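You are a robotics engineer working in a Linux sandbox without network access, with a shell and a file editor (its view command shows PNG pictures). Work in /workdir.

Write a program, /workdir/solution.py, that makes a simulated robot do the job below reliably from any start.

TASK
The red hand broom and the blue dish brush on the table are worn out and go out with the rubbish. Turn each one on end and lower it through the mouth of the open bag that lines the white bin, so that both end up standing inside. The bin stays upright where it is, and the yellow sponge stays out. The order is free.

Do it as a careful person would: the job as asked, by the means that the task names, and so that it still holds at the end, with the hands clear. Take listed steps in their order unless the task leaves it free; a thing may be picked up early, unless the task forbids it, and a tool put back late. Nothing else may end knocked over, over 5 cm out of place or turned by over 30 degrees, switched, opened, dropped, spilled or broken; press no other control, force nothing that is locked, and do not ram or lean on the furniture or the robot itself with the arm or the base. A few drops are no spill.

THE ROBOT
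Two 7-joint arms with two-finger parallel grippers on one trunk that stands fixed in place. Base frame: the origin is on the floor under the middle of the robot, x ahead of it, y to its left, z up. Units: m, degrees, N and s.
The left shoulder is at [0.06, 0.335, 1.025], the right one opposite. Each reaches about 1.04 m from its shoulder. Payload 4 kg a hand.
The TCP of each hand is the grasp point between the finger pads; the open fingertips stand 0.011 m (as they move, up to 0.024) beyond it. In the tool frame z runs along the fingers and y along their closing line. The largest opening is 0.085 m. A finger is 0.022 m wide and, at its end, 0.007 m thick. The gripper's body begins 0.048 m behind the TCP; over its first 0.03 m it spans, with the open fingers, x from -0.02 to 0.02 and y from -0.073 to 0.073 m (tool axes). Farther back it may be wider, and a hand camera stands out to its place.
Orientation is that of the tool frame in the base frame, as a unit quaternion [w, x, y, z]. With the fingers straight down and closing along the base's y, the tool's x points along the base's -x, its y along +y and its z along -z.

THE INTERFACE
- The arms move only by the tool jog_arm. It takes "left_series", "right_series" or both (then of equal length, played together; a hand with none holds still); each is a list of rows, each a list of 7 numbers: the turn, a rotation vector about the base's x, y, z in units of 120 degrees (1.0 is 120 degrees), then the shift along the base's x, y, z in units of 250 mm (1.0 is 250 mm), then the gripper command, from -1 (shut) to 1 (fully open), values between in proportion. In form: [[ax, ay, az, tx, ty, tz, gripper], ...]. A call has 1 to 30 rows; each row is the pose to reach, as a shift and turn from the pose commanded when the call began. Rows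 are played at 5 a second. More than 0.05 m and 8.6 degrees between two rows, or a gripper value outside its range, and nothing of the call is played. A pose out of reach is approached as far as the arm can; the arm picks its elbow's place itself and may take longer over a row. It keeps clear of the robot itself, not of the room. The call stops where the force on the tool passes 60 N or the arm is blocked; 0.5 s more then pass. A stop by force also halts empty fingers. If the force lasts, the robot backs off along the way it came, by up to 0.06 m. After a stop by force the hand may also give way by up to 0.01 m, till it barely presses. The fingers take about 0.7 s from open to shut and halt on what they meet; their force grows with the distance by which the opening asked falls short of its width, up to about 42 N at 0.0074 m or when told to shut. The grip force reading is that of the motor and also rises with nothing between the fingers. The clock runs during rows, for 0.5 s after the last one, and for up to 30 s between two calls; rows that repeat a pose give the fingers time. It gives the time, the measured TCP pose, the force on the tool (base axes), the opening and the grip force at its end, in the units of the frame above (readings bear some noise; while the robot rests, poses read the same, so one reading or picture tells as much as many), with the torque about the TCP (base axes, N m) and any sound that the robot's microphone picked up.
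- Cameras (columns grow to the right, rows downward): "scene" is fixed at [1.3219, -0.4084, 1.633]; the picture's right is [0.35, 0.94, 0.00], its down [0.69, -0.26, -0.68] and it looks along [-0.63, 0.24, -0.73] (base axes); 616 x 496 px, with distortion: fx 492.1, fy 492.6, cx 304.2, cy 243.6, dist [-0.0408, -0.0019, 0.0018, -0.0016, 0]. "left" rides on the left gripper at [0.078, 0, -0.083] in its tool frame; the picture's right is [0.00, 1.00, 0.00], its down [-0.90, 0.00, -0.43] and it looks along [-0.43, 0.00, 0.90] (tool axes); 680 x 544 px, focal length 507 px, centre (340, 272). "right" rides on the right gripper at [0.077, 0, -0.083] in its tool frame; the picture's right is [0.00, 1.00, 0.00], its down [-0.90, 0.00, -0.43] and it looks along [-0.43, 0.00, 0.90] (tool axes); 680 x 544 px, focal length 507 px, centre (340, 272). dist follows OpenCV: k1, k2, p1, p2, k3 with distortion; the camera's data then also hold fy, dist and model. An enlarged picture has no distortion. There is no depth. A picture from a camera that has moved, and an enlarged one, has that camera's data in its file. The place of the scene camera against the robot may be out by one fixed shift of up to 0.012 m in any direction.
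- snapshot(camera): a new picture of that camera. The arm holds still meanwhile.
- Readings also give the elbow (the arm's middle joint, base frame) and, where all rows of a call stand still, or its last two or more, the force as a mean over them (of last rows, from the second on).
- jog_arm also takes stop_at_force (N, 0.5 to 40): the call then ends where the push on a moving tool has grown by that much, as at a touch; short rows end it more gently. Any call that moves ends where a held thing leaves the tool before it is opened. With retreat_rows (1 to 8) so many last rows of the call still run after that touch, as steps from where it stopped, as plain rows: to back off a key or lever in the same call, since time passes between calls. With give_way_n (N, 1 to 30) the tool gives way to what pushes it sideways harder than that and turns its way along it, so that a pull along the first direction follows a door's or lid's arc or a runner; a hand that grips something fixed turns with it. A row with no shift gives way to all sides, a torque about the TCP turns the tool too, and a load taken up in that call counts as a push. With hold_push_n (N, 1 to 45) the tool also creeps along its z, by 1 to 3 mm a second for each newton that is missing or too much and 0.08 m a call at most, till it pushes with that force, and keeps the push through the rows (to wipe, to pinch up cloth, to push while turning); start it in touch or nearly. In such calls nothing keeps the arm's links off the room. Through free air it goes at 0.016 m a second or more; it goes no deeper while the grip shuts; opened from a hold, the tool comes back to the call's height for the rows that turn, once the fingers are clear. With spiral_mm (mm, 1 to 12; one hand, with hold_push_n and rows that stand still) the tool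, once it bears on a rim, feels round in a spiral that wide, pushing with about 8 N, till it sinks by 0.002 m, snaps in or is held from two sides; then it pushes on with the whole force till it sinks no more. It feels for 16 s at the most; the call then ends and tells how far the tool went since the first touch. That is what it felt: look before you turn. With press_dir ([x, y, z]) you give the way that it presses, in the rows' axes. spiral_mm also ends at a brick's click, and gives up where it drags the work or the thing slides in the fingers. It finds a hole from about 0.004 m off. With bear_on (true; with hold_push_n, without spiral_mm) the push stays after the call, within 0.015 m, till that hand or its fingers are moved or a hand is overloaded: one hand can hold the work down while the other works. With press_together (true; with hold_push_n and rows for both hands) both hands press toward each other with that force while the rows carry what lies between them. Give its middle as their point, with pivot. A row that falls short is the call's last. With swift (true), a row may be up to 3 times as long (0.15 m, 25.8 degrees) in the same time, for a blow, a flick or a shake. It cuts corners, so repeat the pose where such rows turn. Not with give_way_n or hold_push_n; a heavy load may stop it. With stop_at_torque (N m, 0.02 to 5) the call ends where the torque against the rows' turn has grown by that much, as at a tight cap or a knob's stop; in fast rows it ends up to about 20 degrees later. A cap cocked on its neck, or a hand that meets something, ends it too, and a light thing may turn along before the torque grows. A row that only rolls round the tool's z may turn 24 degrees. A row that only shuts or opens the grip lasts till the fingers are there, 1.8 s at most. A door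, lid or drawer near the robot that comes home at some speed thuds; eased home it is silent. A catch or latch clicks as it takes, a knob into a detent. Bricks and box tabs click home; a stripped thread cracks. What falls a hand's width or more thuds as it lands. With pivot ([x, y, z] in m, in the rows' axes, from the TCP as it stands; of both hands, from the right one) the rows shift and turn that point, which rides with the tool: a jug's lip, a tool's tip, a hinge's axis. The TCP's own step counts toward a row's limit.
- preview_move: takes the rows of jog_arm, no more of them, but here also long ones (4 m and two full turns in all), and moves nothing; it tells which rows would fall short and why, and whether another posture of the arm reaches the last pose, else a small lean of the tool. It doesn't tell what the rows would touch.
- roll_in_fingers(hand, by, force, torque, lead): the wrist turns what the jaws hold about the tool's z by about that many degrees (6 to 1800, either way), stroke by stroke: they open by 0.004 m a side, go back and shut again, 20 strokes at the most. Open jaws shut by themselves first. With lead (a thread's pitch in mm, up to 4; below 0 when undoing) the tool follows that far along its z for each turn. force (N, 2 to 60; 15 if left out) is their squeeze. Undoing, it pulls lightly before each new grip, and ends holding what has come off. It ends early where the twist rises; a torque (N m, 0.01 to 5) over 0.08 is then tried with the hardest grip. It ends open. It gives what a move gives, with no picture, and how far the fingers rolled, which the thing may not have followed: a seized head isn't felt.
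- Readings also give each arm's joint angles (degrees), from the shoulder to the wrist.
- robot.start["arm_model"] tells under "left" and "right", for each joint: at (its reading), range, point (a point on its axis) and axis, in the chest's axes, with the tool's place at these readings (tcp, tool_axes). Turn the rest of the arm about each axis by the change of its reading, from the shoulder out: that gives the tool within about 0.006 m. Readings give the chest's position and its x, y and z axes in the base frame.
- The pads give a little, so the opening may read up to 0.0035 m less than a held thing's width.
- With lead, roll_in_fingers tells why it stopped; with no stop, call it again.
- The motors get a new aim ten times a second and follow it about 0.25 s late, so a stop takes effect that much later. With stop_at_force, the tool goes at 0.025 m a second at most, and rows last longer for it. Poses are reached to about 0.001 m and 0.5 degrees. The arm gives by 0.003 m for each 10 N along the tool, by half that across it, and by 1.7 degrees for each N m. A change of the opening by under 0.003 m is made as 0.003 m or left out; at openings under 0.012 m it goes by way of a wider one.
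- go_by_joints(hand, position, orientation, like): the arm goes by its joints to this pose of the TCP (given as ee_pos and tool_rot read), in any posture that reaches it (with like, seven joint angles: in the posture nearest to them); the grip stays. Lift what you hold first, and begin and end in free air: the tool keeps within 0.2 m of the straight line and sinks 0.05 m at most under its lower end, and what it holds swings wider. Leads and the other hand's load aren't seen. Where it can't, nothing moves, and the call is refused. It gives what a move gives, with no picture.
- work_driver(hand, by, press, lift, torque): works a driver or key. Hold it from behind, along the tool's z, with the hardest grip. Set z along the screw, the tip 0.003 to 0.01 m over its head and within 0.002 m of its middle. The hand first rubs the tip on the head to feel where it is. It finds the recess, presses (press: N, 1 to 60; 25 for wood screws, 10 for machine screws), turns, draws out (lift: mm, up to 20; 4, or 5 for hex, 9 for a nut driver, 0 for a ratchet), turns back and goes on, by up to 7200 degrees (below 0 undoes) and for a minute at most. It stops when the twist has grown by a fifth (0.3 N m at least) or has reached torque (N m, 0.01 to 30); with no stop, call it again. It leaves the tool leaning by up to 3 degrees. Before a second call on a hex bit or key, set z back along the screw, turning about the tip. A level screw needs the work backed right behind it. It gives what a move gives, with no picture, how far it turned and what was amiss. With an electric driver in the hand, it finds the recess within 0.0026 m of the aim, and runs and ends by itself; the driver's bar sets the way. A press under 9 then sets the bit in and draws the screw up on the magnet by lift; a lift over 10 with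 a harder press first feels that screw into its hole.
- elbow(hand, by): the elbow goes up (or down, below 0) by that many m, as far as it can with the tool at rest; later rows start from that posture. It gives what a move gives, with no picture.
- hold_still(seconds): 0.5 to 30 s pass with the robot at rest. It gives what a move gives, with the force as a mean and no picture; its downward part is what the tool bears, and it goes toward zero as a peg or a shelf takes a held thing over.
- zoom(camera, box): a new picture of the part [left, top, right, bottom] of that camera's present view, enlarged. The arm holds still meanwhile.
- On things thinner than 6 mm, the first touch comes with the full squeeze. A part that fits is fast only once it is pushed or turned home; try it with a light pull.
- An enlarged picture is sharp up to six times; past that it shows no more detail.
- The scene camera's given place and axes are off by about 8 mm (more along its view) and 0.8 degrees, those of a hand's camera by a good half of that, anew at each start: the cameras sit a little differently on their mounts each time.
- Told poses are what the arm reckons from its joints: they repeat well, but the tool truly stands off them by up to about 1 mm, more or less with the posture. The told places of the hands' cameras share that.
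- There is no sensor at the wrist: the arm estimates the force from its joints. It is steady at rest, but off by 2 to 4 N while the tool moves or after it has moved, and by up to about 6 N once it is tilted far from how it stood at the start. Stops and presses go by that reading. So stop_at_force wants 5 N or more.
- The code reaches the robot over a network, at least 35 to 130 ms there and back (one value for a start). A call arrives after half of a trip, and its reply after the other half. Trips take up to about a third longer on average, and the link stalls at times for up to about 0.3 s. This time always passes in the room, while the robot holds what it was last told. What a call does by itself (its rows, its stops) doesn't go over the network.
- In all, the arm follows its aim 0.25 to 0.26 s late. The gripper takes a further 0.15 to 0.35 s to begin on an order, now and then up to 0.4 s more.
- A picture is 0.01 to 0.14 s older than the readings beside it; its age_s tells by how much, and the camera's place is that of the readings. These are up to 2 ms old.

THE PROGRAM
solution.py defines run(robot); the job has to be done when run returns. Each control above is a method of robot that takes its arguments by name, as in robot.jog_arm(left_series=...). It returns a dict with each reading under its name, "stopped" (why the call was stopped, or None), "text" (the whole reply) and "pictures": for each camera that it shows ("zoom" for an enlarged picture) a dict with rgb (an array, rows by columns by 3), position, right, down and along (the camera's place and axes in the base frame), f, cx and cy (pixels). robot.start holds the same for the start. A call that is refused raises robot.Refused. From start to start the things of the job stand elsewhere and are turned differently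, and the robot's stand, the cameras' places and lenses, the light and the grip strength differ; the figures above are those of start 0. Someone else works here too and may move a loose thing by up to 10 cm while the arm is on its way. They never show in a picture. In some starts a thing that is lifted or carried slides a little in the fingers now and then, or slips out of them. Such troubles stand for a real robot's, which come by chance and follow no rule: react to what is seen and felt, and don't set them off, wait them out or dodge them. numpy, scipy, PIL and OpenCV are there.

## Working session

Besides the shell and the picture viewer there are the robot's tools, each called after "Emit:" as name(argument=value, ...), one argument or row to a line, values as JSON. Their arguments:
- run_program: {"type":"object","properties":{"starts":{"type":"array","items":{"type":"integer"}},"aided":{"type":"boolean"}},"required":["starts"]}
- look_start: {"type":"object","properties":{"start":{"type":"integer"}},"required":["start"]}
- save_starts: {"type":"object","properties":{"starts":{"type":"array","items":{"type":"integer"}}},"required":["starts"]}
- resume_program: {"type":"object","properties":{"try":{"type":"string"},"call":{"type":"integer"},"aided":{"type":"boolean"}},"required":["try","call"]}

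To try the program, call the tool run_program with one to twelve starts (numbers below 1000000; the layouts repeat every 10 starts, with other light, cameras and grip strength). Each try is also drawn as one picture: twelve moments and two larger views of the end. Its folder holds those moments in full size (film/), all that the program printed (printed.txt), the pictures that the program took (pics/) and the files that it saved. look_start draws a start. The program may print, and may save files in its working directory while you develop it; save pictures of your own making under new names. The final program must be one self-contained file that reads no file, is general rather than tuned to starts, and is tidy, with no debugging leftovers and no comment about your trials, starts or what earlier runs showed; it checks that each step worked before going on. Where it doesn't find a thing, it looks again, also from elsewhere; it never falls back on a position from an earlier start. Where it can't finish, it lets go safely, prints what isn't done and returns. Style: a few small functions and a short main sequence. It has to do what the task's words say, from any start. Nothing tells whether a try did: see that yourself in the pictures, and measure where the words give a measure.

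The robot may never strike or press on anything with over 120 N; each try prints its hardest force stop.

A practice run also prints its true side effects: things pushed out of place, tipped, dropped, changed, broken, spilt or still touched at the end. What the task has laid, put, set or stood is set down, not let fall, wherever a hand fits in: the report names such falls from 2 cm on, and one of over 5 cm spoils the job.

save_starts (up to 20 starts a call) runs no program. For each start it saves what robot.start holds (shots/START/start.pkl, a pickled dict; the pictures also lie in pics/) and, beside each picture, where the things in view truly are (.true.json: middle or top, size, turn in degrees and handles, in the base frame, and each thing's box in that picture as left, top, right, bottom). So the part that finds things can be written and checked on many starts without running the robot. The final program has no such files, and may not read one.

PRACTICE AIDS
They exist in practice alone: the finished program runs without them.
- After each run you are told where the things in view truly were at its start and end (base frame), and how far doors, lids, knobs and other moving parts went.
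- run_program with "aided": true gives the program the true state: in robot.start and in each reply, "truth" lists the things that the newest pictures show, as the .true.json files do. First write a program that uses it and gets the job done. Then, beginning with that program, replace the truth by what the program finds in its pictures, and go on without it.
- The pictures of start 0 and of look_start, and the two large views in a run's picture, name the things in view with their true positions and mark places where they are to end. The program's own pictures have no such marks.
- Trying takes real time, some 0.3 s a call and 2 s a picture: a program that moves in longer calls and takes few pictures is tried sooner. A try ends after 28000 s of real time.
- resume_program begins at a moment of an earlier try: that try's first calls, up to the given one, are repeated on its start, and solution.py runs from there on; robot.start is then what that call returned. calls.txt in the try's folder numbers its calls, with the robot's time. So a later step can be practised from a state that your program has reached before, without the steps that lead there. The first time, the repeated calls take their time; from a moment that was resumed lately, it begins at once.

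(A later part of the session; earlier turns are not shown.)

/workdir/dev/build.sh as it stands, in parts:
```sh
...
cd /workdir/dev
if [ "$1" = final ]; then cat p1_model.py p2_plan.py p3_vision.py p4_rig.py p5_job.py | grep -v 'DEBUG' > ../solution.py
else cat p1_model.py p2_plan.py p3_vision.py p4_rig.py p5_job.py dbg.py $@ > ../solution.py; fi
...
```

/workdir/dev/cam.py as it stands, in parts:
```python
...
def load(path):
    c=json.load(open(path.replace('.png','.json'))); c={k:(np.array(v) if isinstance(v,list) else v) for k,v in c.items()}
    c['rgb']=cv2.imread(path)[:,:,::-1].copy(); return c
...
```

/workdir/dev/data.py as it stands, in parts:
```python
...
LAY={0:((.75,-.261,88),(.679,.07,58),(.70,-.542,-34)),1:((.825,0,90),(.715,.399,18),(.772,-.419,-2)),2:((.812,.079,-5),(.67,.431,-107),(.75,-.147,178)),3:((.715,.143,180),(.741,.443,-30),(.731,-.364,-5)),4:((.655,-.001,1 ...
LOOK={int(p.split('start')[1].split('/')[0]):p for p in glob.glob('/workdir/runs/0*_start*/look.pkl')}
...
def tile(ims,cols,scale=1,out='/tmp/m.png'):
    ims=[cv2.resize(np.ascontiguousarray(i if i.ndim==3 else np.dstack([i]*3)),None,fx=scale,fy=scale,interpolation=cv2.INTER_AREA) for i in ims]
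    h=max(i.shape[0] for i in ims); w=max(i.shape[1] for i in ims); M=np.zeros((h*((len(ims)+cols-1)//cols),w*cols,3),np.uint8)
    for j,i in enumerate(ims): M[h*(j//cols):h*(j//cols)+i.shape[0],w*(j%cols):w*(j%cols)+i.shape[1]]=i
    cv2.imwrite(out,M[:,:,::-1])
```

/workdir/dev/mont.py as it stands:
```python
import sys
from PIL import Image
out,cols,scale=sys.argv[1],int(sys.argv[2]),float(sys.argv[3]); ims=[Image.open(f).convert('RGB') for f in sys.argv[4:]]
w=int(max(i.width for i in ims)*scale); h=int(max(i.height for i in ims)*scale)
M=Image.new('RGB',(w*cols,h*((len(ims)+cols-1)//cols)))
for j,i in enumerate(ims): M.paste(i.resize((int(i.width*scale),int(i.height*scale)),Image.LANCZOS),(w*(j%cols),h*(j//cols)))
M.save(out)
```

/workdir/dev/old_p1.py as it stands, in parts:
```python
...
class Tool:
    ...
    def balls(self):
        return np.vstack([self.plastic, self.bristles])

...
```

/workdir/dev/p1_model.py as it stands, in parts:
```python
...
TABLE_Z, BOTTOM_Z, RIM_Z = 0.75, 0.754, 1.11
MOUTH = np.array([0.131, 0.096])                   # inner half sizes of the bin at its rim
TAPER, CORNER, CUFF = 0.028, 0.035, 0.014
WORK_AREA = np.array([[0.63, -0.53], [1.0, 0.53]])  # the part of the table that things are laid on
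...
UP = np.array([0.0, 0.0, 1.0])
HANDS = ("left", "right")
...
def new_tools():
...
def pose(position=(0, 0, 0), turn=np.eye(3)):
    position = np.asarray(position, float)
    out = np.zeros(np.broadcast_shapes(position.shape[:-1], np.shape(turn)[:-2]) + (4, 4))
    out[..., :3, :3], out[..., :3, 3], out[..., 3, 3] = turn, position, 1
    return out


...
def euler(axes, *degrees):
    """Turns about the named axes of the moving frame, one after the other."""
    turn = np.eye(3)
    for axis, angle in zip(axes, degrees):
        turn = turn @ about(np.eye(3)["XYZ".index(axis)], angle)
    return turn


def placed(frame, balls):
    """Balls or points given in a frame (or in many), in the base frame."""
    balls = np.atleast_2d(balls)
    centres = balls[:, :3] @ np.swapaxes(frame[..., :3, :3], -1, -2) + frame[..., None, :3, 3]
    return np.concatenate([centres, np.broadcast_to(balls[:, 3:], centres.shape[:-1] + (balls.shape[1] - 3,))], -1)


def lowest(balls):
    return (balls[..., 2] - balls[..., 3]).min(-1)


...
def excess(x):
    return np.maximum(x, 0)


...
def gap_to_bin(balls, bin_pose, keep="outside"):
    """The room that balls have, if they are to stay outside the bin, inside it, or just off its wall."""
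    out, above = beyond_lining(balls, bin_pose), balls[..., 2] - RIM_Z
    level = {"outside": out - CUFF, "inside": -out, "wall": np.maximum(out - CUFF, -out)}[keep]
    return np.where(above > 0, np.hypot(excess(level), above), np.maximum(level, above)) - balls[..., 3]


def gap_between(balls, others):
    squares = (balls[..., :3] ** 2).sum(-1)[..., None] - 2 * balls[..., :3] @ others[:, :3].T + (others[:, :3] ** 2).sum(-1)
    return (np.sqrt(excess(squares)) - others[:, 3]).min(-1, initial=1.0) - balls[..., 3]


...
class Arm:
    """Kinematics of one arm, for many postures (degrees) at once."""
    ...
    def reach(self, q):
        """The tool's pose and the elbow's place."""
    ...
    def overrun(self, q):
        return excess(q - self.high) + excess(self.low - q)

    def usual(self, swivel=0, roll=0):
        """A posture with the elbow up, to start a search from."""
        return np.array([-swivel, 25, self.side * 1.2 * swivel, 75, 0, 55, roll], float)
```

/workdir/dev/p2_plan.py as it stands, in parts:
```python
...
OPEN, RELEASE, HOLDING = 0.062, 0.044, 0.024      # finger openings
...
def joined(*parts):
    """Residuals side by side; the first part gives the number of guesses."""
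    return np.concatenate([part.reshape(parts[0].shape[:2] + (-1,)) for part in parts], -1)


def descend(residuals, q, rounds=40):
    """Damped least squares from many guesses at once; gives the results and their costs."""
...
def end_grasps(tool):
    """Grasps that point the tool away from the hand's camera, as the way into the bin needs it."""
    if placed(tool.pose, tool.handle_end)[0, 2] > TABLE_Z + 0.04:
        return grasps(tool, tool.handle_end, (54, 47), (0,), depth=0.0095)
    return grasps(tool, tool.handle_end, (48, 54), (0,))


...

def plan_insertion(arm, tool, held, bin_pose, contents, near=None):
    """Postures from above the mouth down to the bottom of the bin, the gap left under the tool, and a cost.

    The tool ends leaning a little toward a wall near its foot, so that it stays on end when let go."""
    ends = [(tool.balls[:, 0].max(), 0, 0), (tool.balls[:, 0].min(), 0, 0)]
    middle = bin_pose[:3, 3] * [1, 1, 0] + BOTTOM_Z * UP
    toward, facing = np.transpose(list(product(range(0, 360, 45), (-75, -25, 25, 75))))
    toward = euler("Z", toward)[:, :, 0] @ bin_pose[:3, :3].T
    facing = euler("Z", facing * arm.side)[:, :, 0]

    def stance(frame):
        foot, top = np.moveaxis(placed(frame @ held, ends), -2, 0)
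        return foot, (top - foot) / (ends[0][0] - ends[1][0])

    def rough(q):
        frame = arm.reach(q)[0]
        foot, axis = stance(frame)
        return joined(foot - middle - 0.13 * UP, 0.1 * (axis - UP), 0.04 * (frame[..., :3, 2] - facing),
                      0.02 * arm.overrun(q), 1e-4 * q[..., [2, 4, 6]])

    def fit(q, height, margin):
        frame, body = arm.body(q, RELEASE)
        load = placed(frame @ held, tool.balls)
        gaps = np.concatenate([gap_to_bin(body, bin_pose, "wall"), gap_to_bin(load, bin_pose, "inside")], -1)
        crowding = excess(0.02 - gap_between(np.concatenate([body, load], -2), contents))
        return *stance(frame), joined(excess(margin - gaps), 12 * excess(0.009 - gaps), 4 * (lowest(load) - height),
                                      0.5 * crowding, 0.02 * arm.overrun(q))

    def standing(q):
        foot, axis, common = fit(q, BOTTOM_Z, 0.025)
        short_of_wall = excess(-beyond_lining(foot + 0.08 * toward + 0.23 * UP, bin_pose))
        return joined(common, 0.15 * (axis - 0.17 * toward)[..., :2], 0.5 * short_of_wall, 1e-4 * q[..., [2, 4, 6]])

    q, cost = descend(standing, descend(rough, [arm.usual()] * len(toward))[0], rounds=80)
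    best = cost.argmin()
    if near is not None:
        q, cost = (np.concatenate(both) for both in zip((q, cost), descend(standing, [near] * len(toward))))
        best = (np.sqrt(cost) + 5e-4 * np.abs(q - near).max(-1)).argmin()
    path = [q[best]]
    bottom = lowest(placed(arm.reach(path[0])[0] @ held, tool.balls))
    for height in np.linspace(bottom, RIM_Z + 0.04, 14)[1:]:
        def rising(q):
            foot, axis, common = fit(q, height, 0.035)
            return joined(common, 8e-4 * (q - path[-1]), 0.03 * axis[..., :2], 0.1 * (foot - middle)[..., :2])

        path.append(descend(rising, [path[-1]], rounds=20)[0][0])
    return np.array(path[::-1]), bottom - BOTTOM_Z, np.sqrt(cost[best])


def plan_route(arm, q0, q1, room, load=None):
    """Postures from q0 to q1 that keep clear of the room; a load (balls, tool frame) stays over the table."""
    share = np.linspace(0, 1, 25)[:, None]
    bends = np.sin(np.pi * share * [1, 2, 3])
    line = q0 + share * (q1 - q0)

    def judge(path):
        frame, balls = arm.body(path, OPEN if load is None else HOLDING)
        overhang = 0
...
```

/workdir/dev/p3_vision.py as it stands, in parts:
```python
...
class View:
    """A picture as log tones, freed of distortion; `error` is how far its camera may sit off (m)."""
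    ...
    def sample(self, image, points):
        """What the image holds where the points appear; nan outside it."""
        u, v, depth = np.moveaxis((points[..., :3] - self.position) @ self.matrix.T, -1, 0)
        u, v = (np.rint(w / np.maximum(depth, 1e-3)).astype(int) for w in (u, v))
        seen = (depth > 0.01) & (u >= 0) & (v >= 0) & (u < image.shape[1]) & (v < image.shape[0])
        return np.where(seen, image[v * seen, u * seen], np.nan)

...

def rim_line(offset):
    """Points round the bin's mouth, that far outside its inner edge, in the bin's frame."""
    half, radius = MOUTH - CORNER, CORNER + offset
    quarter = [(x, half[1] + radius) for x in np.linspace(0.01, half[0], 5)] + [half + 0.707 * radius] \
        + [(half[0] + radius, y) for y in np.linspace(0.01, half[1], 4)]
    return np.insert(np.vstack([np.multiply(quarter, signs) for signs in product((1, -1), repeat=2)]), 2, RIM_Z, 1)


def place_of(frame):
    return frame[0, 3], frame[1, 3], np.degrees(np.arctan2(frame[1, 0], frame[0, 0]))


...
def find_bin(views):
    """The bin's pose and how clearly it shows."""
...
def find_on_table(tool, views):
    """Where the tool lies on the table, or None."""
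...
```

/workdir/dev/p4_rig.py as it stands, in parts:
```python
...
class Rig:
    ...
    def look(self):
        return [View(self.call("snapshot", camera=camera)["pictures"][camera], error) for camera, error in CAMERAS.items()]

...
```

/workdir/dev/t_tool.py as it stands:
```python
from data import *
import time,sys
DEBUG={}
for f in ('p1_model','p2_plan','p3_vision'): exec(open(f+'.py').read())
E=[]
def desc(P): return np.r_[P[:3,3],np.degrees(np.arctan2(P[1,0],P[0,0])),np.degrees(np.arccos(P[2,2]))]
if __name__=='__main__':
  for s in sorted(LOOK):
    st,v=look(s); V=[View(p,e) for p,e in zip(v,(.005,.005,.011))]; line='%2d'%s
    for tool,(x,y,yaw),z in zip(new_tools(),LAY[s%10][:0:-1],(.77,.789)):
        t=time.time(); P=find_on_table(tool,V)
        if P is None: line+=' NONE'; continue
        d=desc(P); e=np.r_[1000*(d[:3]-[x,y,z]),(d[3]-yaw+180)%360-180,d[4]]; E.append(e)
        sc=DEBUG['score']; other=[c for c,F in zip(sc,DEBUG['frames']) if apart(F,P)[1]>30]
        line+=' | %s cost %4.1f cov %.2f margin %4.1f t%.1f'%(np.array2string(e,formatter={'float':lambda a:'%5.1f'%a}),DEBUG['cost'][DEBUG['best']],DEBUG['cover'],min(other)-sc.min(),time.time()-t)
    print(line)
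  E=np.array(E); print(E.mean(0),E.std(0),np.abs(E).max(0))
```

```bash
cd /workdir; head -32 runs/022_start1/printed.txt | cut -c1-230; ls runs/022_start1/pics | grep png | tr '\n' ' '; python3 dev/mont.py /tmp/m.png 3 0.8 $(ls runs/022_start1/pics/*_right.png | sed -n '7,8p') $(ls runs/022_start1/pics/*_left.png | tail -3) $(ls runs/022_start1/pics/*_scene.png | tail -1)
```

```text
[ 13  27.8] 1 table dish brush [ 0.775 -0.418  0.77 ] yaw   -2 tilt   0 lean 90 cost 3 cov 1.00 marg 6.2 | err [3 1 0] true yaw -2 tilt 0
[ 13  27.8] 2 table hand broom [0.717 0.407 0.789] yaw   18 tilt   0 lean 90 cost 3 cov 1.00 marg 7.5 | err [2 8 0] true yaw 18 tilt 0
[ 13  27.8] bin 3 [ 0.82   0.002 91.945] clarity 23 
[ 13  27.8] insertion left drop 0.000 cost 0.019 gaps 0.015 0.031 cont 0.945 q [ 16  66  -4  20 -20  62  28]
[ 13  27.8] insertion right drop 0.001 cost 0.024 gaps 0.012 0.032 cont 0.945 q [ 15  66  -9  20 -11  63  34]
[ 19  39.3] 3 table dish brush [ 0.759 -0.418  0.77 ] yaw   -2 tilt   0 lean 90 cost 1 cov 1.00 marg 4.4 | err [-13   1   0] true yaw -2 tilt 0
[ 25  45.2] 4 hand alpha -48 tcp [-97.   0.   5.] -> alpha -46 tcp [-92.   0.   1.] w [(0.0245, 26.6)] [ 0.754 -0.418  0.77 ] yaw   -2 tilt   2 lean 88 cost 13 cov 1.00 marg 2.9 | err [-18   0   0] true yaw -3 tilt 0 !!ERR
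[ 29  47.6] 5 hand alpha -46 tcp [-92.   0.   1.] -> alpha -46 tcp [-88.   0.   1.] w [(0.0245, 26.7)] [ 0.726 -0.418  0.881] yaw   -3 tilt   3 lean 88 cost 8 cov 1.00 marg 2.3 | err [-24   1   0] true yaw -3 tilt 0 !!ERR
[ 29  47.6] insertion right drop 0.001 cost 0.027 gaps 0.010 0.026 cont 0.945 q [ 17  66  -1  20 -15  63  21]
[ 34  58.0] 6 hand alpha -46 tcp [-88.   0.   1.] -> alpha -46 tcp [-97.  -0.   4.] w [(0.0245, 26.5)] [ 0.786 -0.011  1.262] yaw   29 tilt 102 lean 12 cost 19 cov 0.89 marg 28.2 | err [-2  2 13] true yaw 24 tilt 100
[ 34  58.0] bin 3 [ 0.821 -0.005 90.84 ] clarity 21 err [-4. -5.] 0.8
[ 34  58.0] bin 6 [ 0.821 -0.001 91.527] clarity 42 err [-4. -1.] 1.5
[ 34  58.0] insertion right drop 0.001 cost 0.022 gaps 0.013 0.025 cont 0.945 q [ 17  65  -1  20 -15  63  21]
[ 39  80.6] stopped: jog_arm stopped in row 2 (right hand): the force on the tool changed by as much as was asked; the commanded pose now lies on the row's line, as far along as t
[ 39  80.6] release at [ 0.856 -0.009  0.985] F [0.2, -2.4, -1.0]
[ 46  90.3] 7 inbin dish brush [ 0.86  -0.006  0.873] yaw -178 tilt  82 lean 21 cost 3 cov 0.86 marg 0.3 | err [11  9 -1] true yaw -170 tilt 71
[ 51  94.8] 8 inbin dish brush [ 0.864 -0.004  0.875] yaw -178 tilt  80 lean 18 cost 6 cov 0.86 marg 1.4 | err [15 11  1] true yaw -170 tilt 71
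[ 56 101.7] 9 table hand broom [0.717 0.407 0.789] yaw   18 tilt   0 lean 90 cost 7 cov 1.00 marg 7.4 | err [2 8 0] true yaw 18 tilt 0
[ 56 101.7] bin 3 [ 0.82   0.001 92.052] clarity 22 err [-5.  1.] 2.1
[ 56 101.7] insertion left drop 0.001 cost 0.032 gaps 0.016 0.018 cont 0.002 q [16 58 -5 32 -8 55 25]
[ 56 101.7] insertion right drop 0.001 cost 0.018 gaps 0.018 0.021 cont 0.009 q [ 16  66   9  20 -43  63  41]
[ 64 117.8] 10 table hand broom [0.721 0.398 0.789] yaw   18 tilt   0 lean 90 cost 2 cov 1.00 marg 9.5 | err [ 6 -1  0] true yaw 18 tilt 0
[ 70 124.0] 11 hand alpha -54 tcp [-106.   -0.   20.] -> alpha -52 tcp [-107.    0.   17.] w [(0.0221, 26.4)] [0.721 0.397 0.789] yaw   18 tilt   2 lean 88 cost 11 cov 1.00 marg 14.2 | err [5 1 0] true yaw 18 tilt 0
[ 74 126.3] 12 hand alpha -52 tcp [-107.    0.   17.] -> alpha -52 tcp [-108.    0.   16.] w [(0.0221, 26.3)] [0.702 0.393 0.902] yaw   18 tilt   2 lean 88 cost 5 cov 1.00 marg 108.6 | err [7 2 1] true yaw 18 tilt 1
[ 74 126.3] insertion left drop 0.001 cost 0.028 gaps 0.017 0.019 cont 0.003 q [ 18  58   0  32 -13  55  27]
[ 81 141.1] 13 hand alpha -52 tcp [-108.    0.   16.] -> alpha -53 tcp [-101.    0.   17.] w [(0.0221, 26.5)] [0.787 0.01  1.295] yaw  -30 tilt  98 lean  8 cost 6 cov 1.00 marg 11.9 | err [-4 -1 -1] true yaw -19 tilt 98
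[ 81 141.1] bin 3 [ 0.821  0.002 91.538] clarity 19 err [-4.  2.] 1.5
[ 81 141.1] bin 6 [ 0.821  0.001 91.938] clarity 41 err [-4.  1.] 1.9
[ 81 141.1] insertion left drop 0.001 cost 0.032 gaps 0.014 0.019 cont 0.002 q [ 17  58   0  32 -13  55  28]
[ 86 164.4] stopped: jog_arm stopped in row 1 (left hand): the force on the tool changed by as much as was asked; the commanded pose now lies on the row's line, as far along as th
[ 86 164.4] release at [0.846 0.018 1.023] F [-1.8, 0.4, -1.1]
[ 93 173.9] 14 inbin hand broom [0.782 0.079 0.899] yaw    7 tilt  87 lean  3 cost 22 cov 0.97 marg 0.1 | err [-7 13  3] true yaw 49 tilt 90
000_left.png 000_right.png 000_scene.png 015_left.png 016_right.png 017_scene.png 022_left.png 023_right.png 024_scene.png 029_left.png 030_right.png 031_scene.png 033_left.png 034_right.png 035_scene.png 039_left.png 040_right.png 041_scene.png 056_left.png 057_right.png 058_scene.png 061_left.png 062_right.png 063_scene.png 067_left.png 068_right.png 069_scene.png 077_left.png 078_right.png 079_scene.png 083_left.png 084_right.png 085_scene.png 087_left.png 088_right.png 089_scene.png 096_left.png 097_right.png 098_scene.png 111_left.png 112_right.png 113_scene.png 116_left.png 117_right.png 118_scene.png 
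```

View /tmp/m.png

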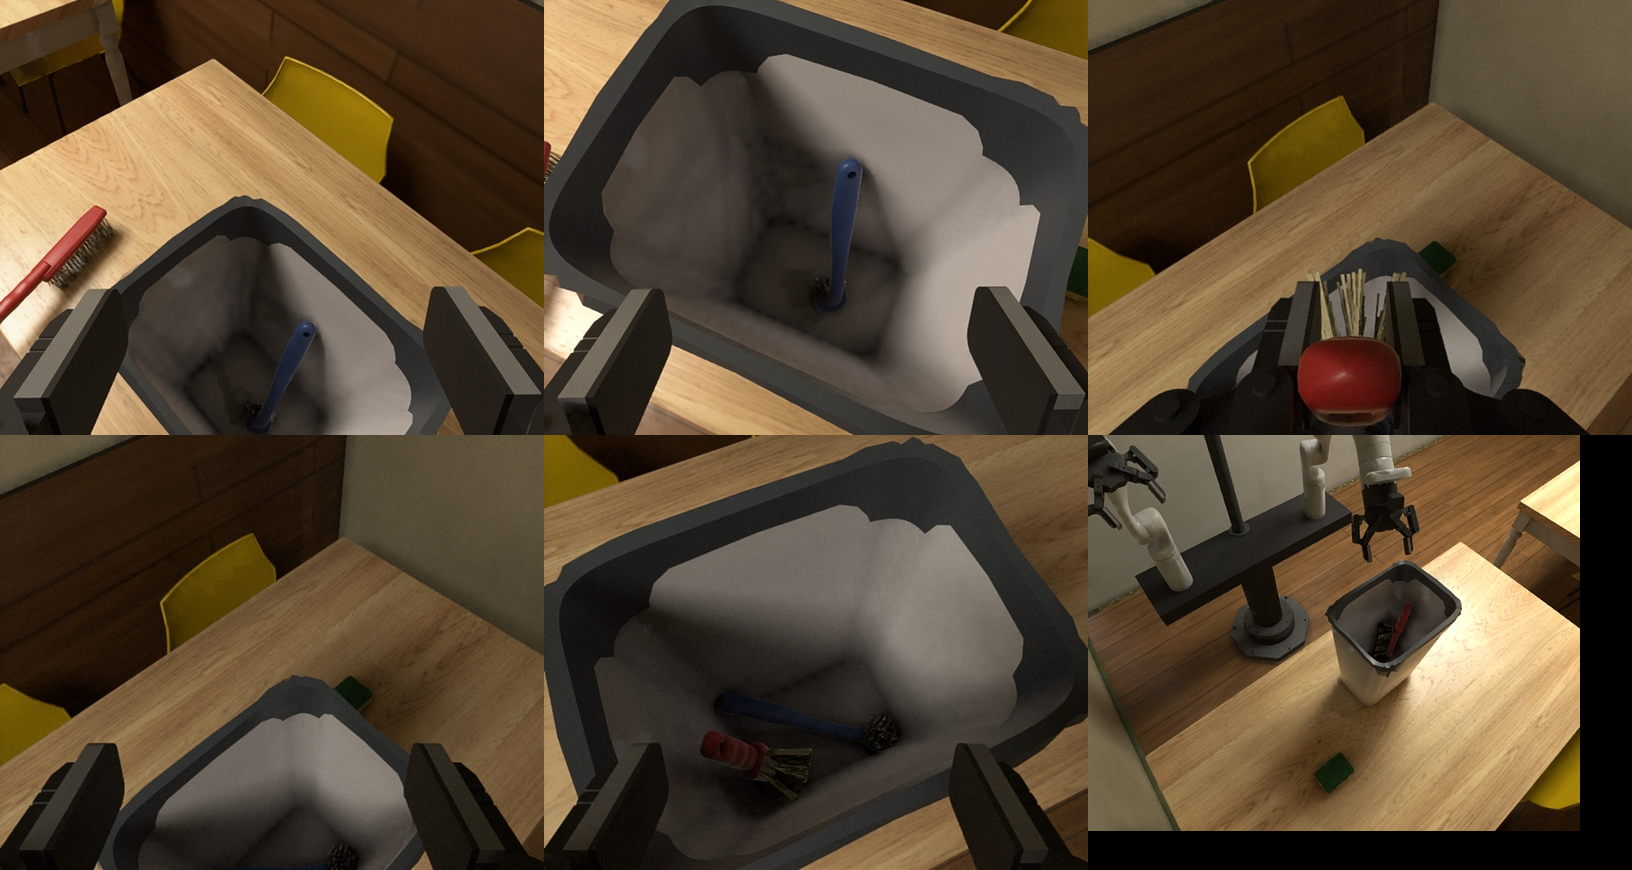

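```bash
cd /workdir/dev; python3 - <<'EOF'
from t_tool import *
ims=[]
def px(V,P): d=(P-V.position)@V.matrix.T; return d[...,:2]/d[...,2:]
for s in (1,3,6,12):
  d=pickle.load(open(LOOK[s],'rb')); st=d['start']
  for h in HANDS:
    V=View(st['pictures'][h],.005); w,x,y,z=st[h+'_tool_rot']; T=pose(st[h+'_ee_pos'],Rotation.from_quat([x,y,z,w]).as_matrix())
    im=np.uint8(255*(st['pictures'][h]['rgb']/255)**.5).copy()
    for sg in (1,-1):
        o=st[h+'_grip_width']/2
        L=np.array([(.011,o+.007,-.025),(.011,o+.007,.011),(.011,o,.011),(-.011,o,.011),(-.011,o,-.025)])*[1,sg,1]
        cv2.polylines(im,[np.int32(px(V,placed(T,L)))],False,(0,255,0),1)
    ims.append(im[290:])
tile(ims,2,1.2)
EOF
```

```text
(no output)
```

View /tmp/m.png

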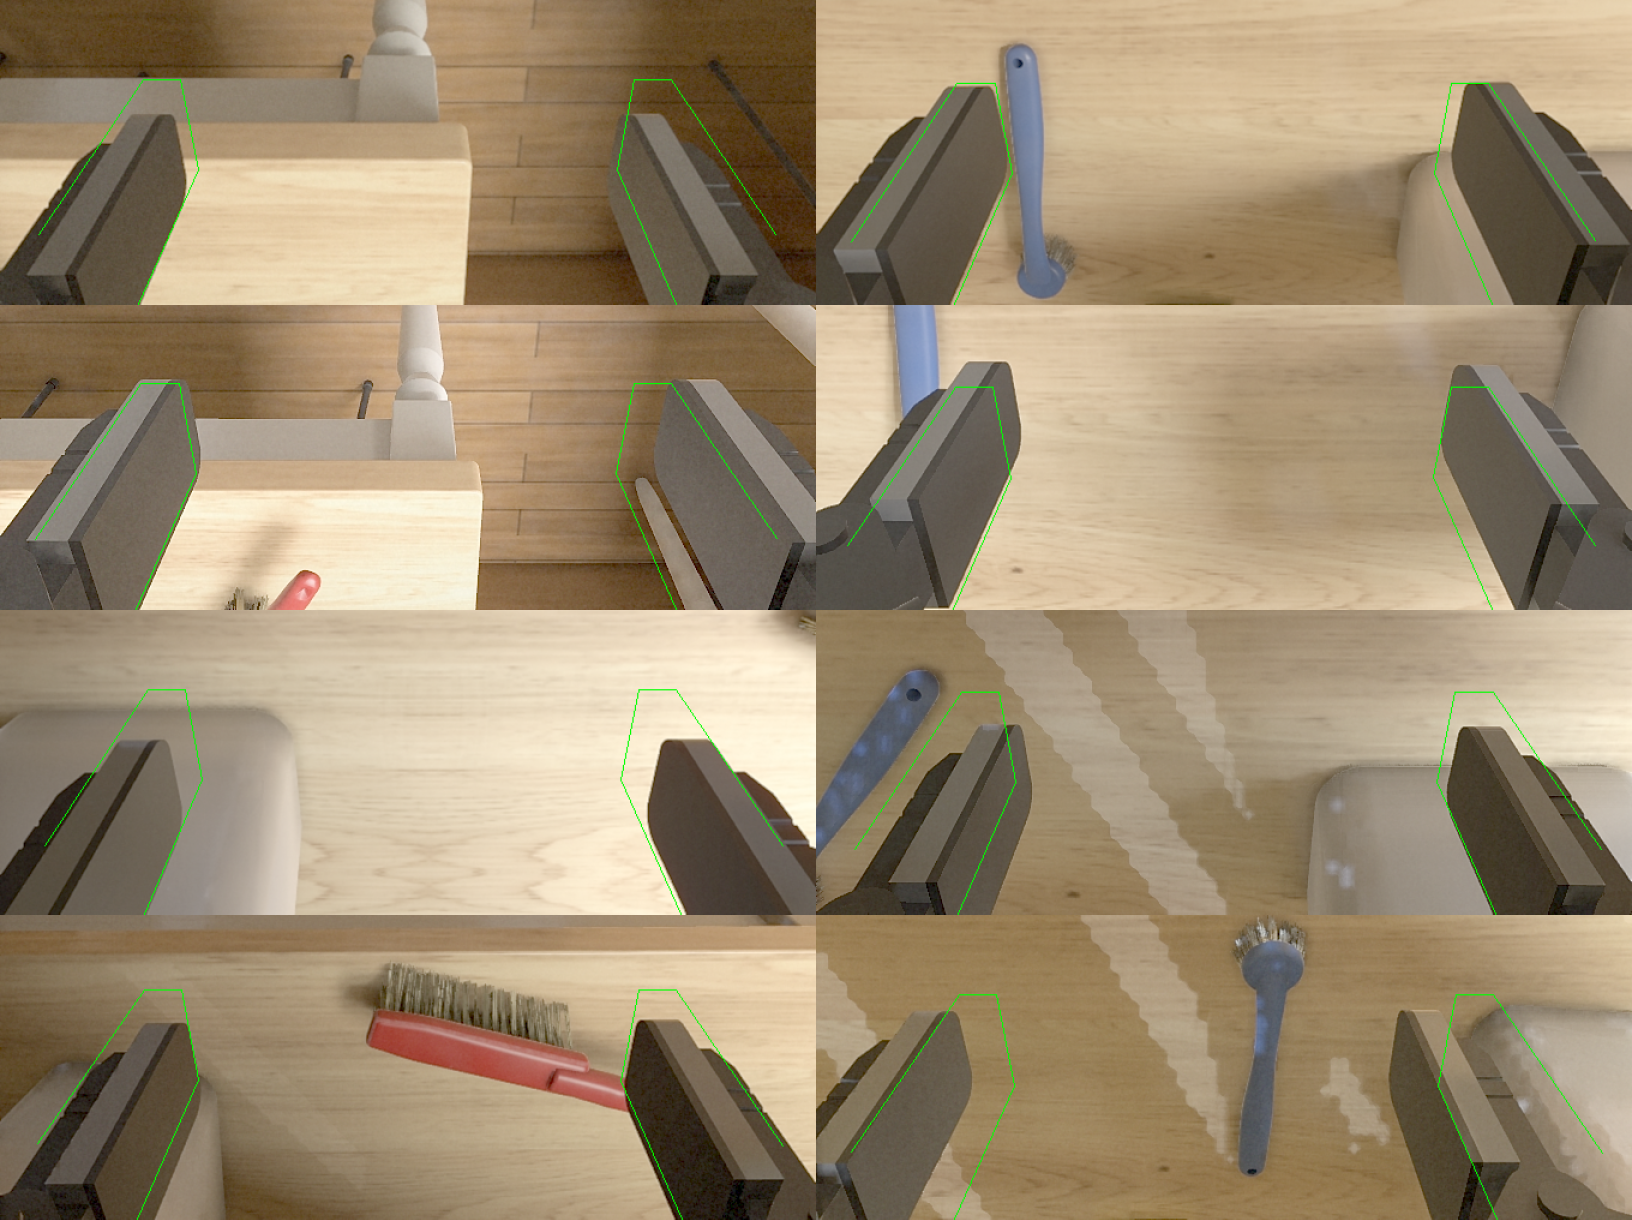

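```bash
cd /workdir/dev; python3 - <<'EOF'
s=open('p3_vision.py').read()
s=s.replace('def rim_line(','''def camera_shift(sights):
    """How far a hand's camera sits off its told place (tool frame), from views of its open fingertips."""
    y, tip = 0.0427, 0.011
    edges = [(np.linspace((0.011, y + 0.002, tip), (0.011, y + 0.0055, tip), 5), (1, 0, 0.7)),
             (np.linspace((0.007, y, tip), (-0.007, y, tip), 6), (0, -1, 0)),
             (np.linspace((-0.011, y, tip - 0.005), (-0.011, y, -0.012), 6), (0, -1, 0)),
             (np.linspace((0.011, y + 0.007, tip - 0.002), (0.011, y + 0.007, tip - 0.006), 3), (0, 1, 0))]
    sides = np.array([np.vstack([(edge + np.multiply(normal, step)) * [1, side, 1] for edge, normal in edges for side in (1, -1)])
                      for step in (1, -1)])
    edge, normal = sides.mean(0), (sides[0] - sides[1]) / 2
    shift = np.zeros(3)
    for step, count in ((0.001, 15), (0.0004, 5)):
        shifts = shift + step * np.array(list(product(range(-count, count + 1), repeat=3)))
        scores = -(shifts ** 2).sum(-1) / 0.015 ** 2
        for (view, hand), channel in product(sights, (0, 2)):
            outside, inside = (view.sample(view.tones[..., channel], placed(hand, edge + side * 0.8 * step * normal) - (shifts @ hand[:3, :3].T)[:, None])
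                               for side in (1, -1))
            scores = scores + np.nansum(np.minimum(np.abs(outside - inside), 0.3), -1)
        shift = shifts[scores.argmax()]
    return shift


def rim_line(''')
open('p3_vision.py','w').write(s)
EOF
cat > t_cal.py <<'EOF'
from t_tool import *
def hand_of(p,st,h):
    w,x,y,z=st[h+'_tool_rot']; T=pose(st[h+'_ee_pos'],Rotation.from_quat([x,y,z,w]).as_matrix()); c=st['pictures'][h]
    C=lambda c: pose(c['position'],np.array([c['right'],c['down'],c['along']]).T)
    return C(p)@np.linalg.inv(C(c))@T
if __name__=='__main__':
  S={}
  for s in sorted(LOOK):
    st,v=look(s); line='%2d'%s
    for h,p in zip(HANDS,v):
        sights=[(View(k,.005),hand_of(k,st,h)) for k in (st['pictures'][h],p)]; t=time.time()
        S[s,h]=camera_shift(sights); line+=' | %s'%(1000*S[s,h]).round(1)+' d %.1f %.1f'%tuple(1000*np.linalg.norm(camera_shift([k])-S[s,h]) for k in sights)
    print(line)
  A=np.array(list(S.values()))*1000; print(A.mean(0),A.std(0),time.time()-t); pickle.dump(S,open('/tmp/S.pkl','wb'))
EOF
python3 t_cal.py
```

```text
 0 | [-6.4 -4.   2.6] d 0.0 1.3 | [-3.2 -1.  -1.2] d 2.0 0.0
 1 | [5.2 2.  3. ] d 0.0 0.0 | [-3.6 -1.   3.8] d 0.9 1.1
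 2 | [ 0.8 -1.   0.2] d 0.2 2.4 | [-0.8 -3.   5.2] d 1.0 2.0
 3 | [-5.2 -3.2  6. ] d 0.4 2.0 | [-4.  -1.6 -4.8] d 0.0 0.2
 4 | [-1.2  1.8  4. ] d 0.0 0.6 | [ 10.4   0.6 -15.8] d 1.7 0.0
 5 | [-2.  -1.   5.4] d 0.4 0.0 | [4.6 3.4 2.6] d 2.5 0.9
 6 | [ 0.2 -0.4 13.6] d 2.0 0.8 | [ 7.  -2.4 -1.2] d 0.6 0.6
 7 | [-0.2 -2.2  0.2] d 0.9 0.0 | [-2.   0.6  3. ] d 1.3 0.4
 8 | [-4.   0.6  9. ] d 0.6 2.4 | [-0.8  1.4  1.8] d 0.6 1.0
 9 | [-0.2  3.8  9.2] d 1.3 0.4 | [-2.4 -1.4 -5.6] d 2.1 0.6
10 | [ 1.6 -1.4 -1.6] d 0.0 0.0 | [-5.8 -3.   0.6] d 0.4 2.0
11 | [ 1.4  0.2 -1.6] d 0.0 0.6 | [-1.4 -0.4 -6. ] d 0.9 2.2
12 | [ 4.6 -0.6  2. ] d 0.0 2.5 | [ 3.6  9.4 -2.2] d 0.4 0.6
13 | [-1.4  1.6 -1. ] d 1.5 0.0 | [ 1.2  7.  -7.2] d 1.3 0.0
14 | [ 7.2 -5.   5.2] d 2.2 0.0 | [-3.4  1.   0.4] d 0.4 0.6
15 | [ 7.2 -2.   0.2] d 0.6 0.6 | [3.2 4.  1.6] d 1.2 0.6
16 | [ 2.  -2.   1.4] d 0.0 0.6 | [0.6 0.  0.2] d 2.0 0.0
17 | [ 2.6 -1.6  3.2] d 0.6 1.4 | [ 3.6  0.  -0.8] d 1.6 0.0
18 | [0.6 0.6 9.8] d 2.9 0.2 | [ 2.   0.4 -5. ] d 0.0 0.4
19 | [-2.   0.4  5.8] d 0.0 1.4 | [-4.4 -6.   4. ] d 0.0 0.2
20 | [ 1.2 -1.   5.2] d 0.0 2.0 | [ 1.8 -3.  12.2] d 1.3 0.0
22 | [  5.4  -4.8 -12. ] d 0.9 0.9 | [-1.   5.  -0.6] d 0.0 0.0
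24 | [ 2.  -0.4 -0.4] d 0.4 1.3 | [-2.   1.4  4. ] d 0.4 0.0
25 | [3.4 3.4 1.4] d 0.6 0.0 | [-1.8  2.   3.2] d 0.0 1.5
[ 0.504 -0.058  1.313] [3.669 2.912 5.396] 0.9706220626831055
```

```bash
cd /workdir/dev; sed -i 's/((0.001, 15), (0.0004, 5))/((0.0014, 15), (0.0005, 5))/' p3_vision.py; cp /tmp/S.pkl /tmp/S0.pkl; python3 t_cal.py | tail -1; cat > t_cal2.py <<'EOF'
from t_cal import *
S=pickle.load(open('/tmp/S.pkl','rb')); S0=pickle.load(open('/tmp/S0.pkl','rb')); print('maxdiff',max(np.abs(S[k]-S0[k]).max() for k in S))
for gain,dz,err in ((0,0,.005),(1,0,.003),(1,-.0013,.003)):
  EB,ET=[],[]
  for s in sorted(LOOK):
    st,v=look(s); V=[View(p,e) for p,e in zip(v,(err,err,.011))]
    for h,p,W in zip(HANDS,v,V): W.position=W.position+gain*hand_of(p,st,h)[:3,:3]@(S[s,h]+[0,0,dz])
    B,c=find_bin(V); x,y,yaw=LAY[s%10][0]; EB.append(np.r_[1000*(B[:2,3]-[x,y]),(place_of(B)[2]-yaw+90)%180-90,c])
    for tool,(x,y,yaw),z in zip(new_tools(),LAY[s%10][:0:-1],(.77,.789)):
        ET.append(1000*(find_on_table(tool,V)[:3,3]-[x,y,z]))
  for E in (EB,ET): E=np.array(E); print(gain,dz,E.mean(0).round(1),E.std(0).round(1),np.abs(E).max(0).round(1),E.min(0)[-1].round(1))
EOF
python3 t_cal2.py
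```

```text
[ 0.579 -0.092  1.577] [3.58  2.965 5.221] 1.0062522888183594
maxdiff 0.004
0 0 [-1.3 -2.5 -0.  23.2] [4.4 2.8 1.3 2.7] [10.4 11.   2.8 30.4] 18.3
0 0 [1.  2.7 0. ] [4.5 4.4 0. ] [10.2  9.9  0.1] -0.0
1 0 [ 0.1 -2.1 -0.4 36.1] [2.5 2.3 1.1 4. ] [ 9.   5.3  3.2 44.7] 28.7
1 0 [2.2 2.3 0. ] [3.3 3.4 0. ] [10.   9.6  0.1] -0.1
1 -0.0013 [-0.3 -2.1 -0.3 36.1] [2.5 2.3 1.2 4. ] [ 8.5  5.4  3.2 44.6] 28.6
1 -0.0013 [1.5 2.3 0. ] [3.2 3.4 0. ] [9.5 9.2 0.2] -0.1
```

```bash
cd /workdir/dev; python3 - <<'EOF'
s=open('p2_plan.py').read()
a=s.index('def plan_insertion('); b=s.index('def plan_route(')
s=s[:a]+'''def plan_insertion(arm, tool, held, bin_pose, contents, near=None):
    """Postures from above the mouth down to the bottom of the bin, the gap left under the tool, and a cost.

    The tool ends leaning a little toward a corner near its foot, which keeps it on end when it is let go."""
    ends = [(tool.balls[:, 0].max(), 0, 0.01), (tool.balls[:, 0].min(), 0, 0.01)]
    middle = bin_pose[:3, 3] * [1, 1, 0] + BOTTOM_Z * UP
    u, v, facing = np.transpose(list(product((1, -1), (1, -1), (-80, -40, 0, 40, 80))))
    corner = placed(bin_pose, np.column_stack([u * NOOK[0], v * NOOK[1], 0 * u]))[:, :2]
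    facing = euler("Z", facing)[:, :, 0]

    def stance(frame):
        foot, top = np.moveaxis(placed(frame @ held, ends), -2, 0)
        return foot, (top - foot) / (ends[0][0] - ends[1][0])

    def rough(q):
        frame = arm.reach(q)[0]
        foot, axis = stance(frame)
        return joined(foot - middle - 0.13 * UP, 0.1 * (axis - UP), 0.04 * (frame[..., :3, 2] - facing),
                      0.02 * arm.overrun(q), 1e-4 * q[..., [2, 4, 6]])

    def fit(q, height, margin):
        frame, body = arm.body(q, RELEASE)
        load = placed(frame @ held, tool.balls)
        gaps = np.concatenate([gap_to_bin(body, bin_pose, "wall"), gap_to_bin(load, bin_pose, "inside") + 0.005], -1)
        crowding = excess(0.03 - gap_between(np.concatenate([body, load], -2), contents))
        return *stance(frame), joined(excess(margin - gaps), 12 * excess(0.009 - gaps), 4 * (lowest(load) - height),
                                      crowding, 0.02 * arm.overrun(q))

    def standing(q):
        foot, axis, common = fit(q, BOTTOM_Z, 0.022)
        fall = corner - foot[..., :2]
        lean = 0.2 * fall / np.linalg.norm(fall, axis=-1, keepdims=True)
        return joined(common, 0.25 * (axis[..., :2] - lean), 0.35 * fall, 1e-4 * q[..., [2, 4, 6]])

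    seeds = descend(rough, [arm.usual()] * len(corner))[0]
    if near is not None:
        seeds[::5] = near
    q, cost = descend(standing, seeds, rounds=80)
    cost = np.sqrt(cost)
    best = (cost if near is None else cost + 2e-4 * np.abs(q - near).max(-1)).argmin()
    DEBUG.update(corner=corner[best], costs=cost.reshape(4, -1).min(1))
    path = [q[best]]
    bottom = lowest(placed(arm.reach(path[0])[0] @ held, tool.balls))
    for height in np.linspace(bottom, RIM_Z + 0.04, 14)[1:]:
        def rising(q):
            foot, axis, common = fit(q, height, min(0.035, 0.022 + 0.15 * (height - bottom)))
            return joined(common, 8e-4 * (q - path[-1]), 0.03 * axis[..., :2], 0.1 * (foot - middle)[..., :2] * (height > 1))

        path.append(descend(rising, [path[-1]], rounds=20)[0][0])
    return np.array(path[::-1]), bottom - BOTTOM_Z, cost[best]


'''+s[b:]
open('p2_plan.py','w').write(s)
s=open('p1_model.py').read()
s=s.replace('TAPER, CORNER','NOOK = (0.11, 0.075)                               # where a handle rests in a corner of the bin\nTAPER, CORNER')
open('p1_model.py','w').write(s)
EOF
cat > t_ins.py <<'EOF'
from t_tool import *
def rest_pose(tool,P,corner):
    ends=placed(P,[(tool.balls[:,0].max(),0,.01),(tool.balls[:,0].min(),0,.01)]); f=ends[0]; L=np.linalg.norm(ends[1]-f); d=corner-f[:2]
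    R=Rotation.align_vectors([np.r_[d,np.sqrt(L*L-d@d)]],[ends[1]-f])[0].as_matrix(); return pose(f,R)@pose(-f)@P
def show(a,tool,held,B,cont,label):
    t=time.time(); path,drop,cost=plan_insertion(a,tool,held,B,cont); F,body=a.body(path,RELEASE); load=placed(F@held,tool.balls); P=F[-1]@held; c=DEBUG['corner']
    R=rest_pose(tool,P,c); loc=lambda p:(1000*(p[:2]-B[:2,3])@B[:2,:2]).round(); foot=placed(P,(tool.balls[:,0].max(),0,.01))[0]
    off=np.degrees(np.angle(complex(*-P[:2,0])/complex(*(c-foot[:2])))); hd=np.degrees(np.angle(complex(*F[-1][:2,2])/complex(*(c-foot[:2]))))
    print('%s %-5s %-5s drop %2.0f cost %.3f gaps %2.0f %2.0f cont %3.0f corner %s foot %s lean %2.0f off %3.0f hand %4.0f final %2.0f step %2.0f'%(label,tool.name[:4],a.hand,1000*drop,cost,1000*gap_to_bin(body,B,'wall').min(),1000*gap_to_bin(load,B,'wall').min(),1000*gap_between(np.concatenate([body,load],-2),cont).min(),np.sign(loc(c)),loc(foot),np.degrees(np.arccos(-P[2,0])),off,hd,np.degrees(np.arccos(-R[2,0])),np.abs(np.diff(path,axis=0)).max()))
    return placed(R,tool.balls)
if __name__=='__main__':
  for i in (0,1,2,3,4,5,6,8,9):
    st,v=look(i); arms=[Arm(h,st) for h in HANDS]; tools=new_tools(); x,y,yaw=LAY[i][0]; B=pose([x,y,0],euler('Z',yaw)); H=[]
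    for tool,(x,y,yaw),z in zip(tools,LAY[i][:0:-1],(.77,.789)):
        tool.pose=pose([x,y,z],euler('Z',yaw)); H.append(np.linalg.inv(end_grasps(tool)[0])@tool.pose)
    cont=show(arms[1],tools[0],H[0],B,np.zeros((0,4)),'L%d'%i)
    for a in arms: show(a,tools[1],H[1],B,cont,'  ')
EOF
python3 t_ins.py
```

```text
L0 dish  right drop  0 cost 0.038 gaps 15 25 cont 945 corner [ 1. -1.] foot [43. -2.] lean  9 off  -0 hand   13 final 25 step  3
   hand  left  drop 26 cost 0.139 gaps  4  8 cont  19 corner [-1. -1.] foot [ -1. -21.] lean  5 off  62 hand   20 final 27 step  4
   hand  right drop  0 cost 0.035 gaps 18 13 cont  56 corner [-1. -1.] foot [-41. -12.] lean 10 off  -2 hand   -5 final 20 step  3
L1 dish  right drop  1 cost 0.050 gaps  9 18 cont 945 corner [ 1. -1.] foot [ 15. -17.] lean  7 off  -0 hand   -8 final 29 step  3
   hand  left  drop  0 cost 0.037 gaps 13 13 cont  36 corner [-1. -1.] foot [-44. -10.] lean 10 off   4 hand   -3 final 20 step  3
   hand  right drop  3 cost 0.060 gaps  9  5 cont  28 corner [-1. -1.] foot [-38.   9.] lean 16 off  27 hand   34 final 24 step  9
L2 dish  right drop  0 cost 0.045 gaps 17 27 cont 945 corner [1. 1.] foot [29.  7.] lean  6 off   8 hand  -11 final 27 step  3
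   hand  left  drop  0 cost 0.050 gaps 20 11 cont  20 corner [ 1. -1.] foot [-12. -24.] lean 11 off   8 hand  -13 final 29 step  4
   hand  right drop  1 cost 0.061 gaps 12 13 cont  19 corner [1. 1.] foot [-39.  15.] lean 12 off   6 hand   23 final 37 step  3
L3 dish  right drop  0 cost 0.037 gaps 15 25 cont 945 corner [-1. -1.] foot [-43.  -2.] lean  9 off   0 hand  -14 final 25 step  4
   hand  left  drop  0 cost 0.048 gaps 20 13 cont  21 corner [-1.  1.] foot [ 7. 22.] lean 11 off   7 hand  -11 final 29 step  4
   hand  right drop  1 cost 0.058 gaps  9 14 cont  18 corner [-1.  1.] foot [ 8. 32.] lean 12 off  25 hand    6 final 28 step  4
L4 dish  right drop  0 cost 0.038 gaps 15 25 cont 945 corner [ 1. -1.] foot [43. -2.] lean  9 off  -0 hand   13 final 25 step  3
   hand  left  drop  0 cost 0.034 gaps 18 13 cont  56 corner [-1. -1.] foot [-40. -13.] lean 10 off  -3 hand   -6 final 20 step  4
   hand  right drop  0 cost 0.035 gaps 18 13 cont  56 corner [-1. -1.] foot [-41. -12.] lean 10 off  -2 hand   -5 final 20 step  3
L5 dish  right drop  0 cost 0.037 gaps 15 25 cont 945 corner [-1. -1.] foot [-43.  -2.] lean  9 off   0 hand  -14 final 25 step  4
   hand  left  drop  0 cost 0.048 gaps 20 13 cont  21 corner [-1.  1.] foot [ 7. 22.] lean 11 off   7 hand  -11 final 29 step  4
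   hand  right drop  0 cost 0.048 gaps 20 13 cont  21 corner [-1.  1.] foot [ 7. 22.] lean 11 off   7 hand  -11 final 29 step  3
L6 dish  right drop  0 cost 0.037 gaps 15 25 cont 945 corner [ 1. -1.] foot [43. -2.] lean  9 off  -0 hand   13 final 25 step  3
   hand  left  drop  0 cost 0.034 gaps 18 13 cont  56 corner [-1. -1.] foot [-41. -12.] lean 10 off  -3 hand   -5 final 20 step  3
   hand  right drop  1 cost 0.044 gaps  9  9 cont  43 corner [-1. -1.] foot [-44.  -0.] lean 13 off  10 hand    8 final 22 step  4
L8 dish  right drop  0 cost 0.037 gaps 16 23 cont 945 corner [1. 1.] foot [45.  1.] lean  9 off   2 hand  -17 final 25 step  4
   hand  left  drop  0 cost 0.047 gaps 20 13 cont  21 corner [ 1. -1.] foot [ -6. -22.] lean 11 off   6 hand  -11 final 28 step  4
   hand  right drop  1 cost 0.052 gaps 13 13 cont  19 corner [ 1. -1.] foot [ -6. -28.] lean 11 off  17 hand   -1 final 28 step  3
L9 dish  right drop  0 cost 0.037 gaps 15 25 cont 945 corner [-1. -1.] foot [-43.  -2.] lean  9 off   0 hand  -14 final 25 step  4
   hand  left  drop  0 cost 0.048 gaps 20 13 cont  21 corner [-1.  1.] foot [ 7. 22.] lean 11 off   7 hand  -11 final 29 step  4
   hand  right drop  0 cost 0.048 gaps 20 13 cont  21 corner [-1.  1.] foot [ 7. 22.] lean 11 off   7 hand  -11 final 29 step  3
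```

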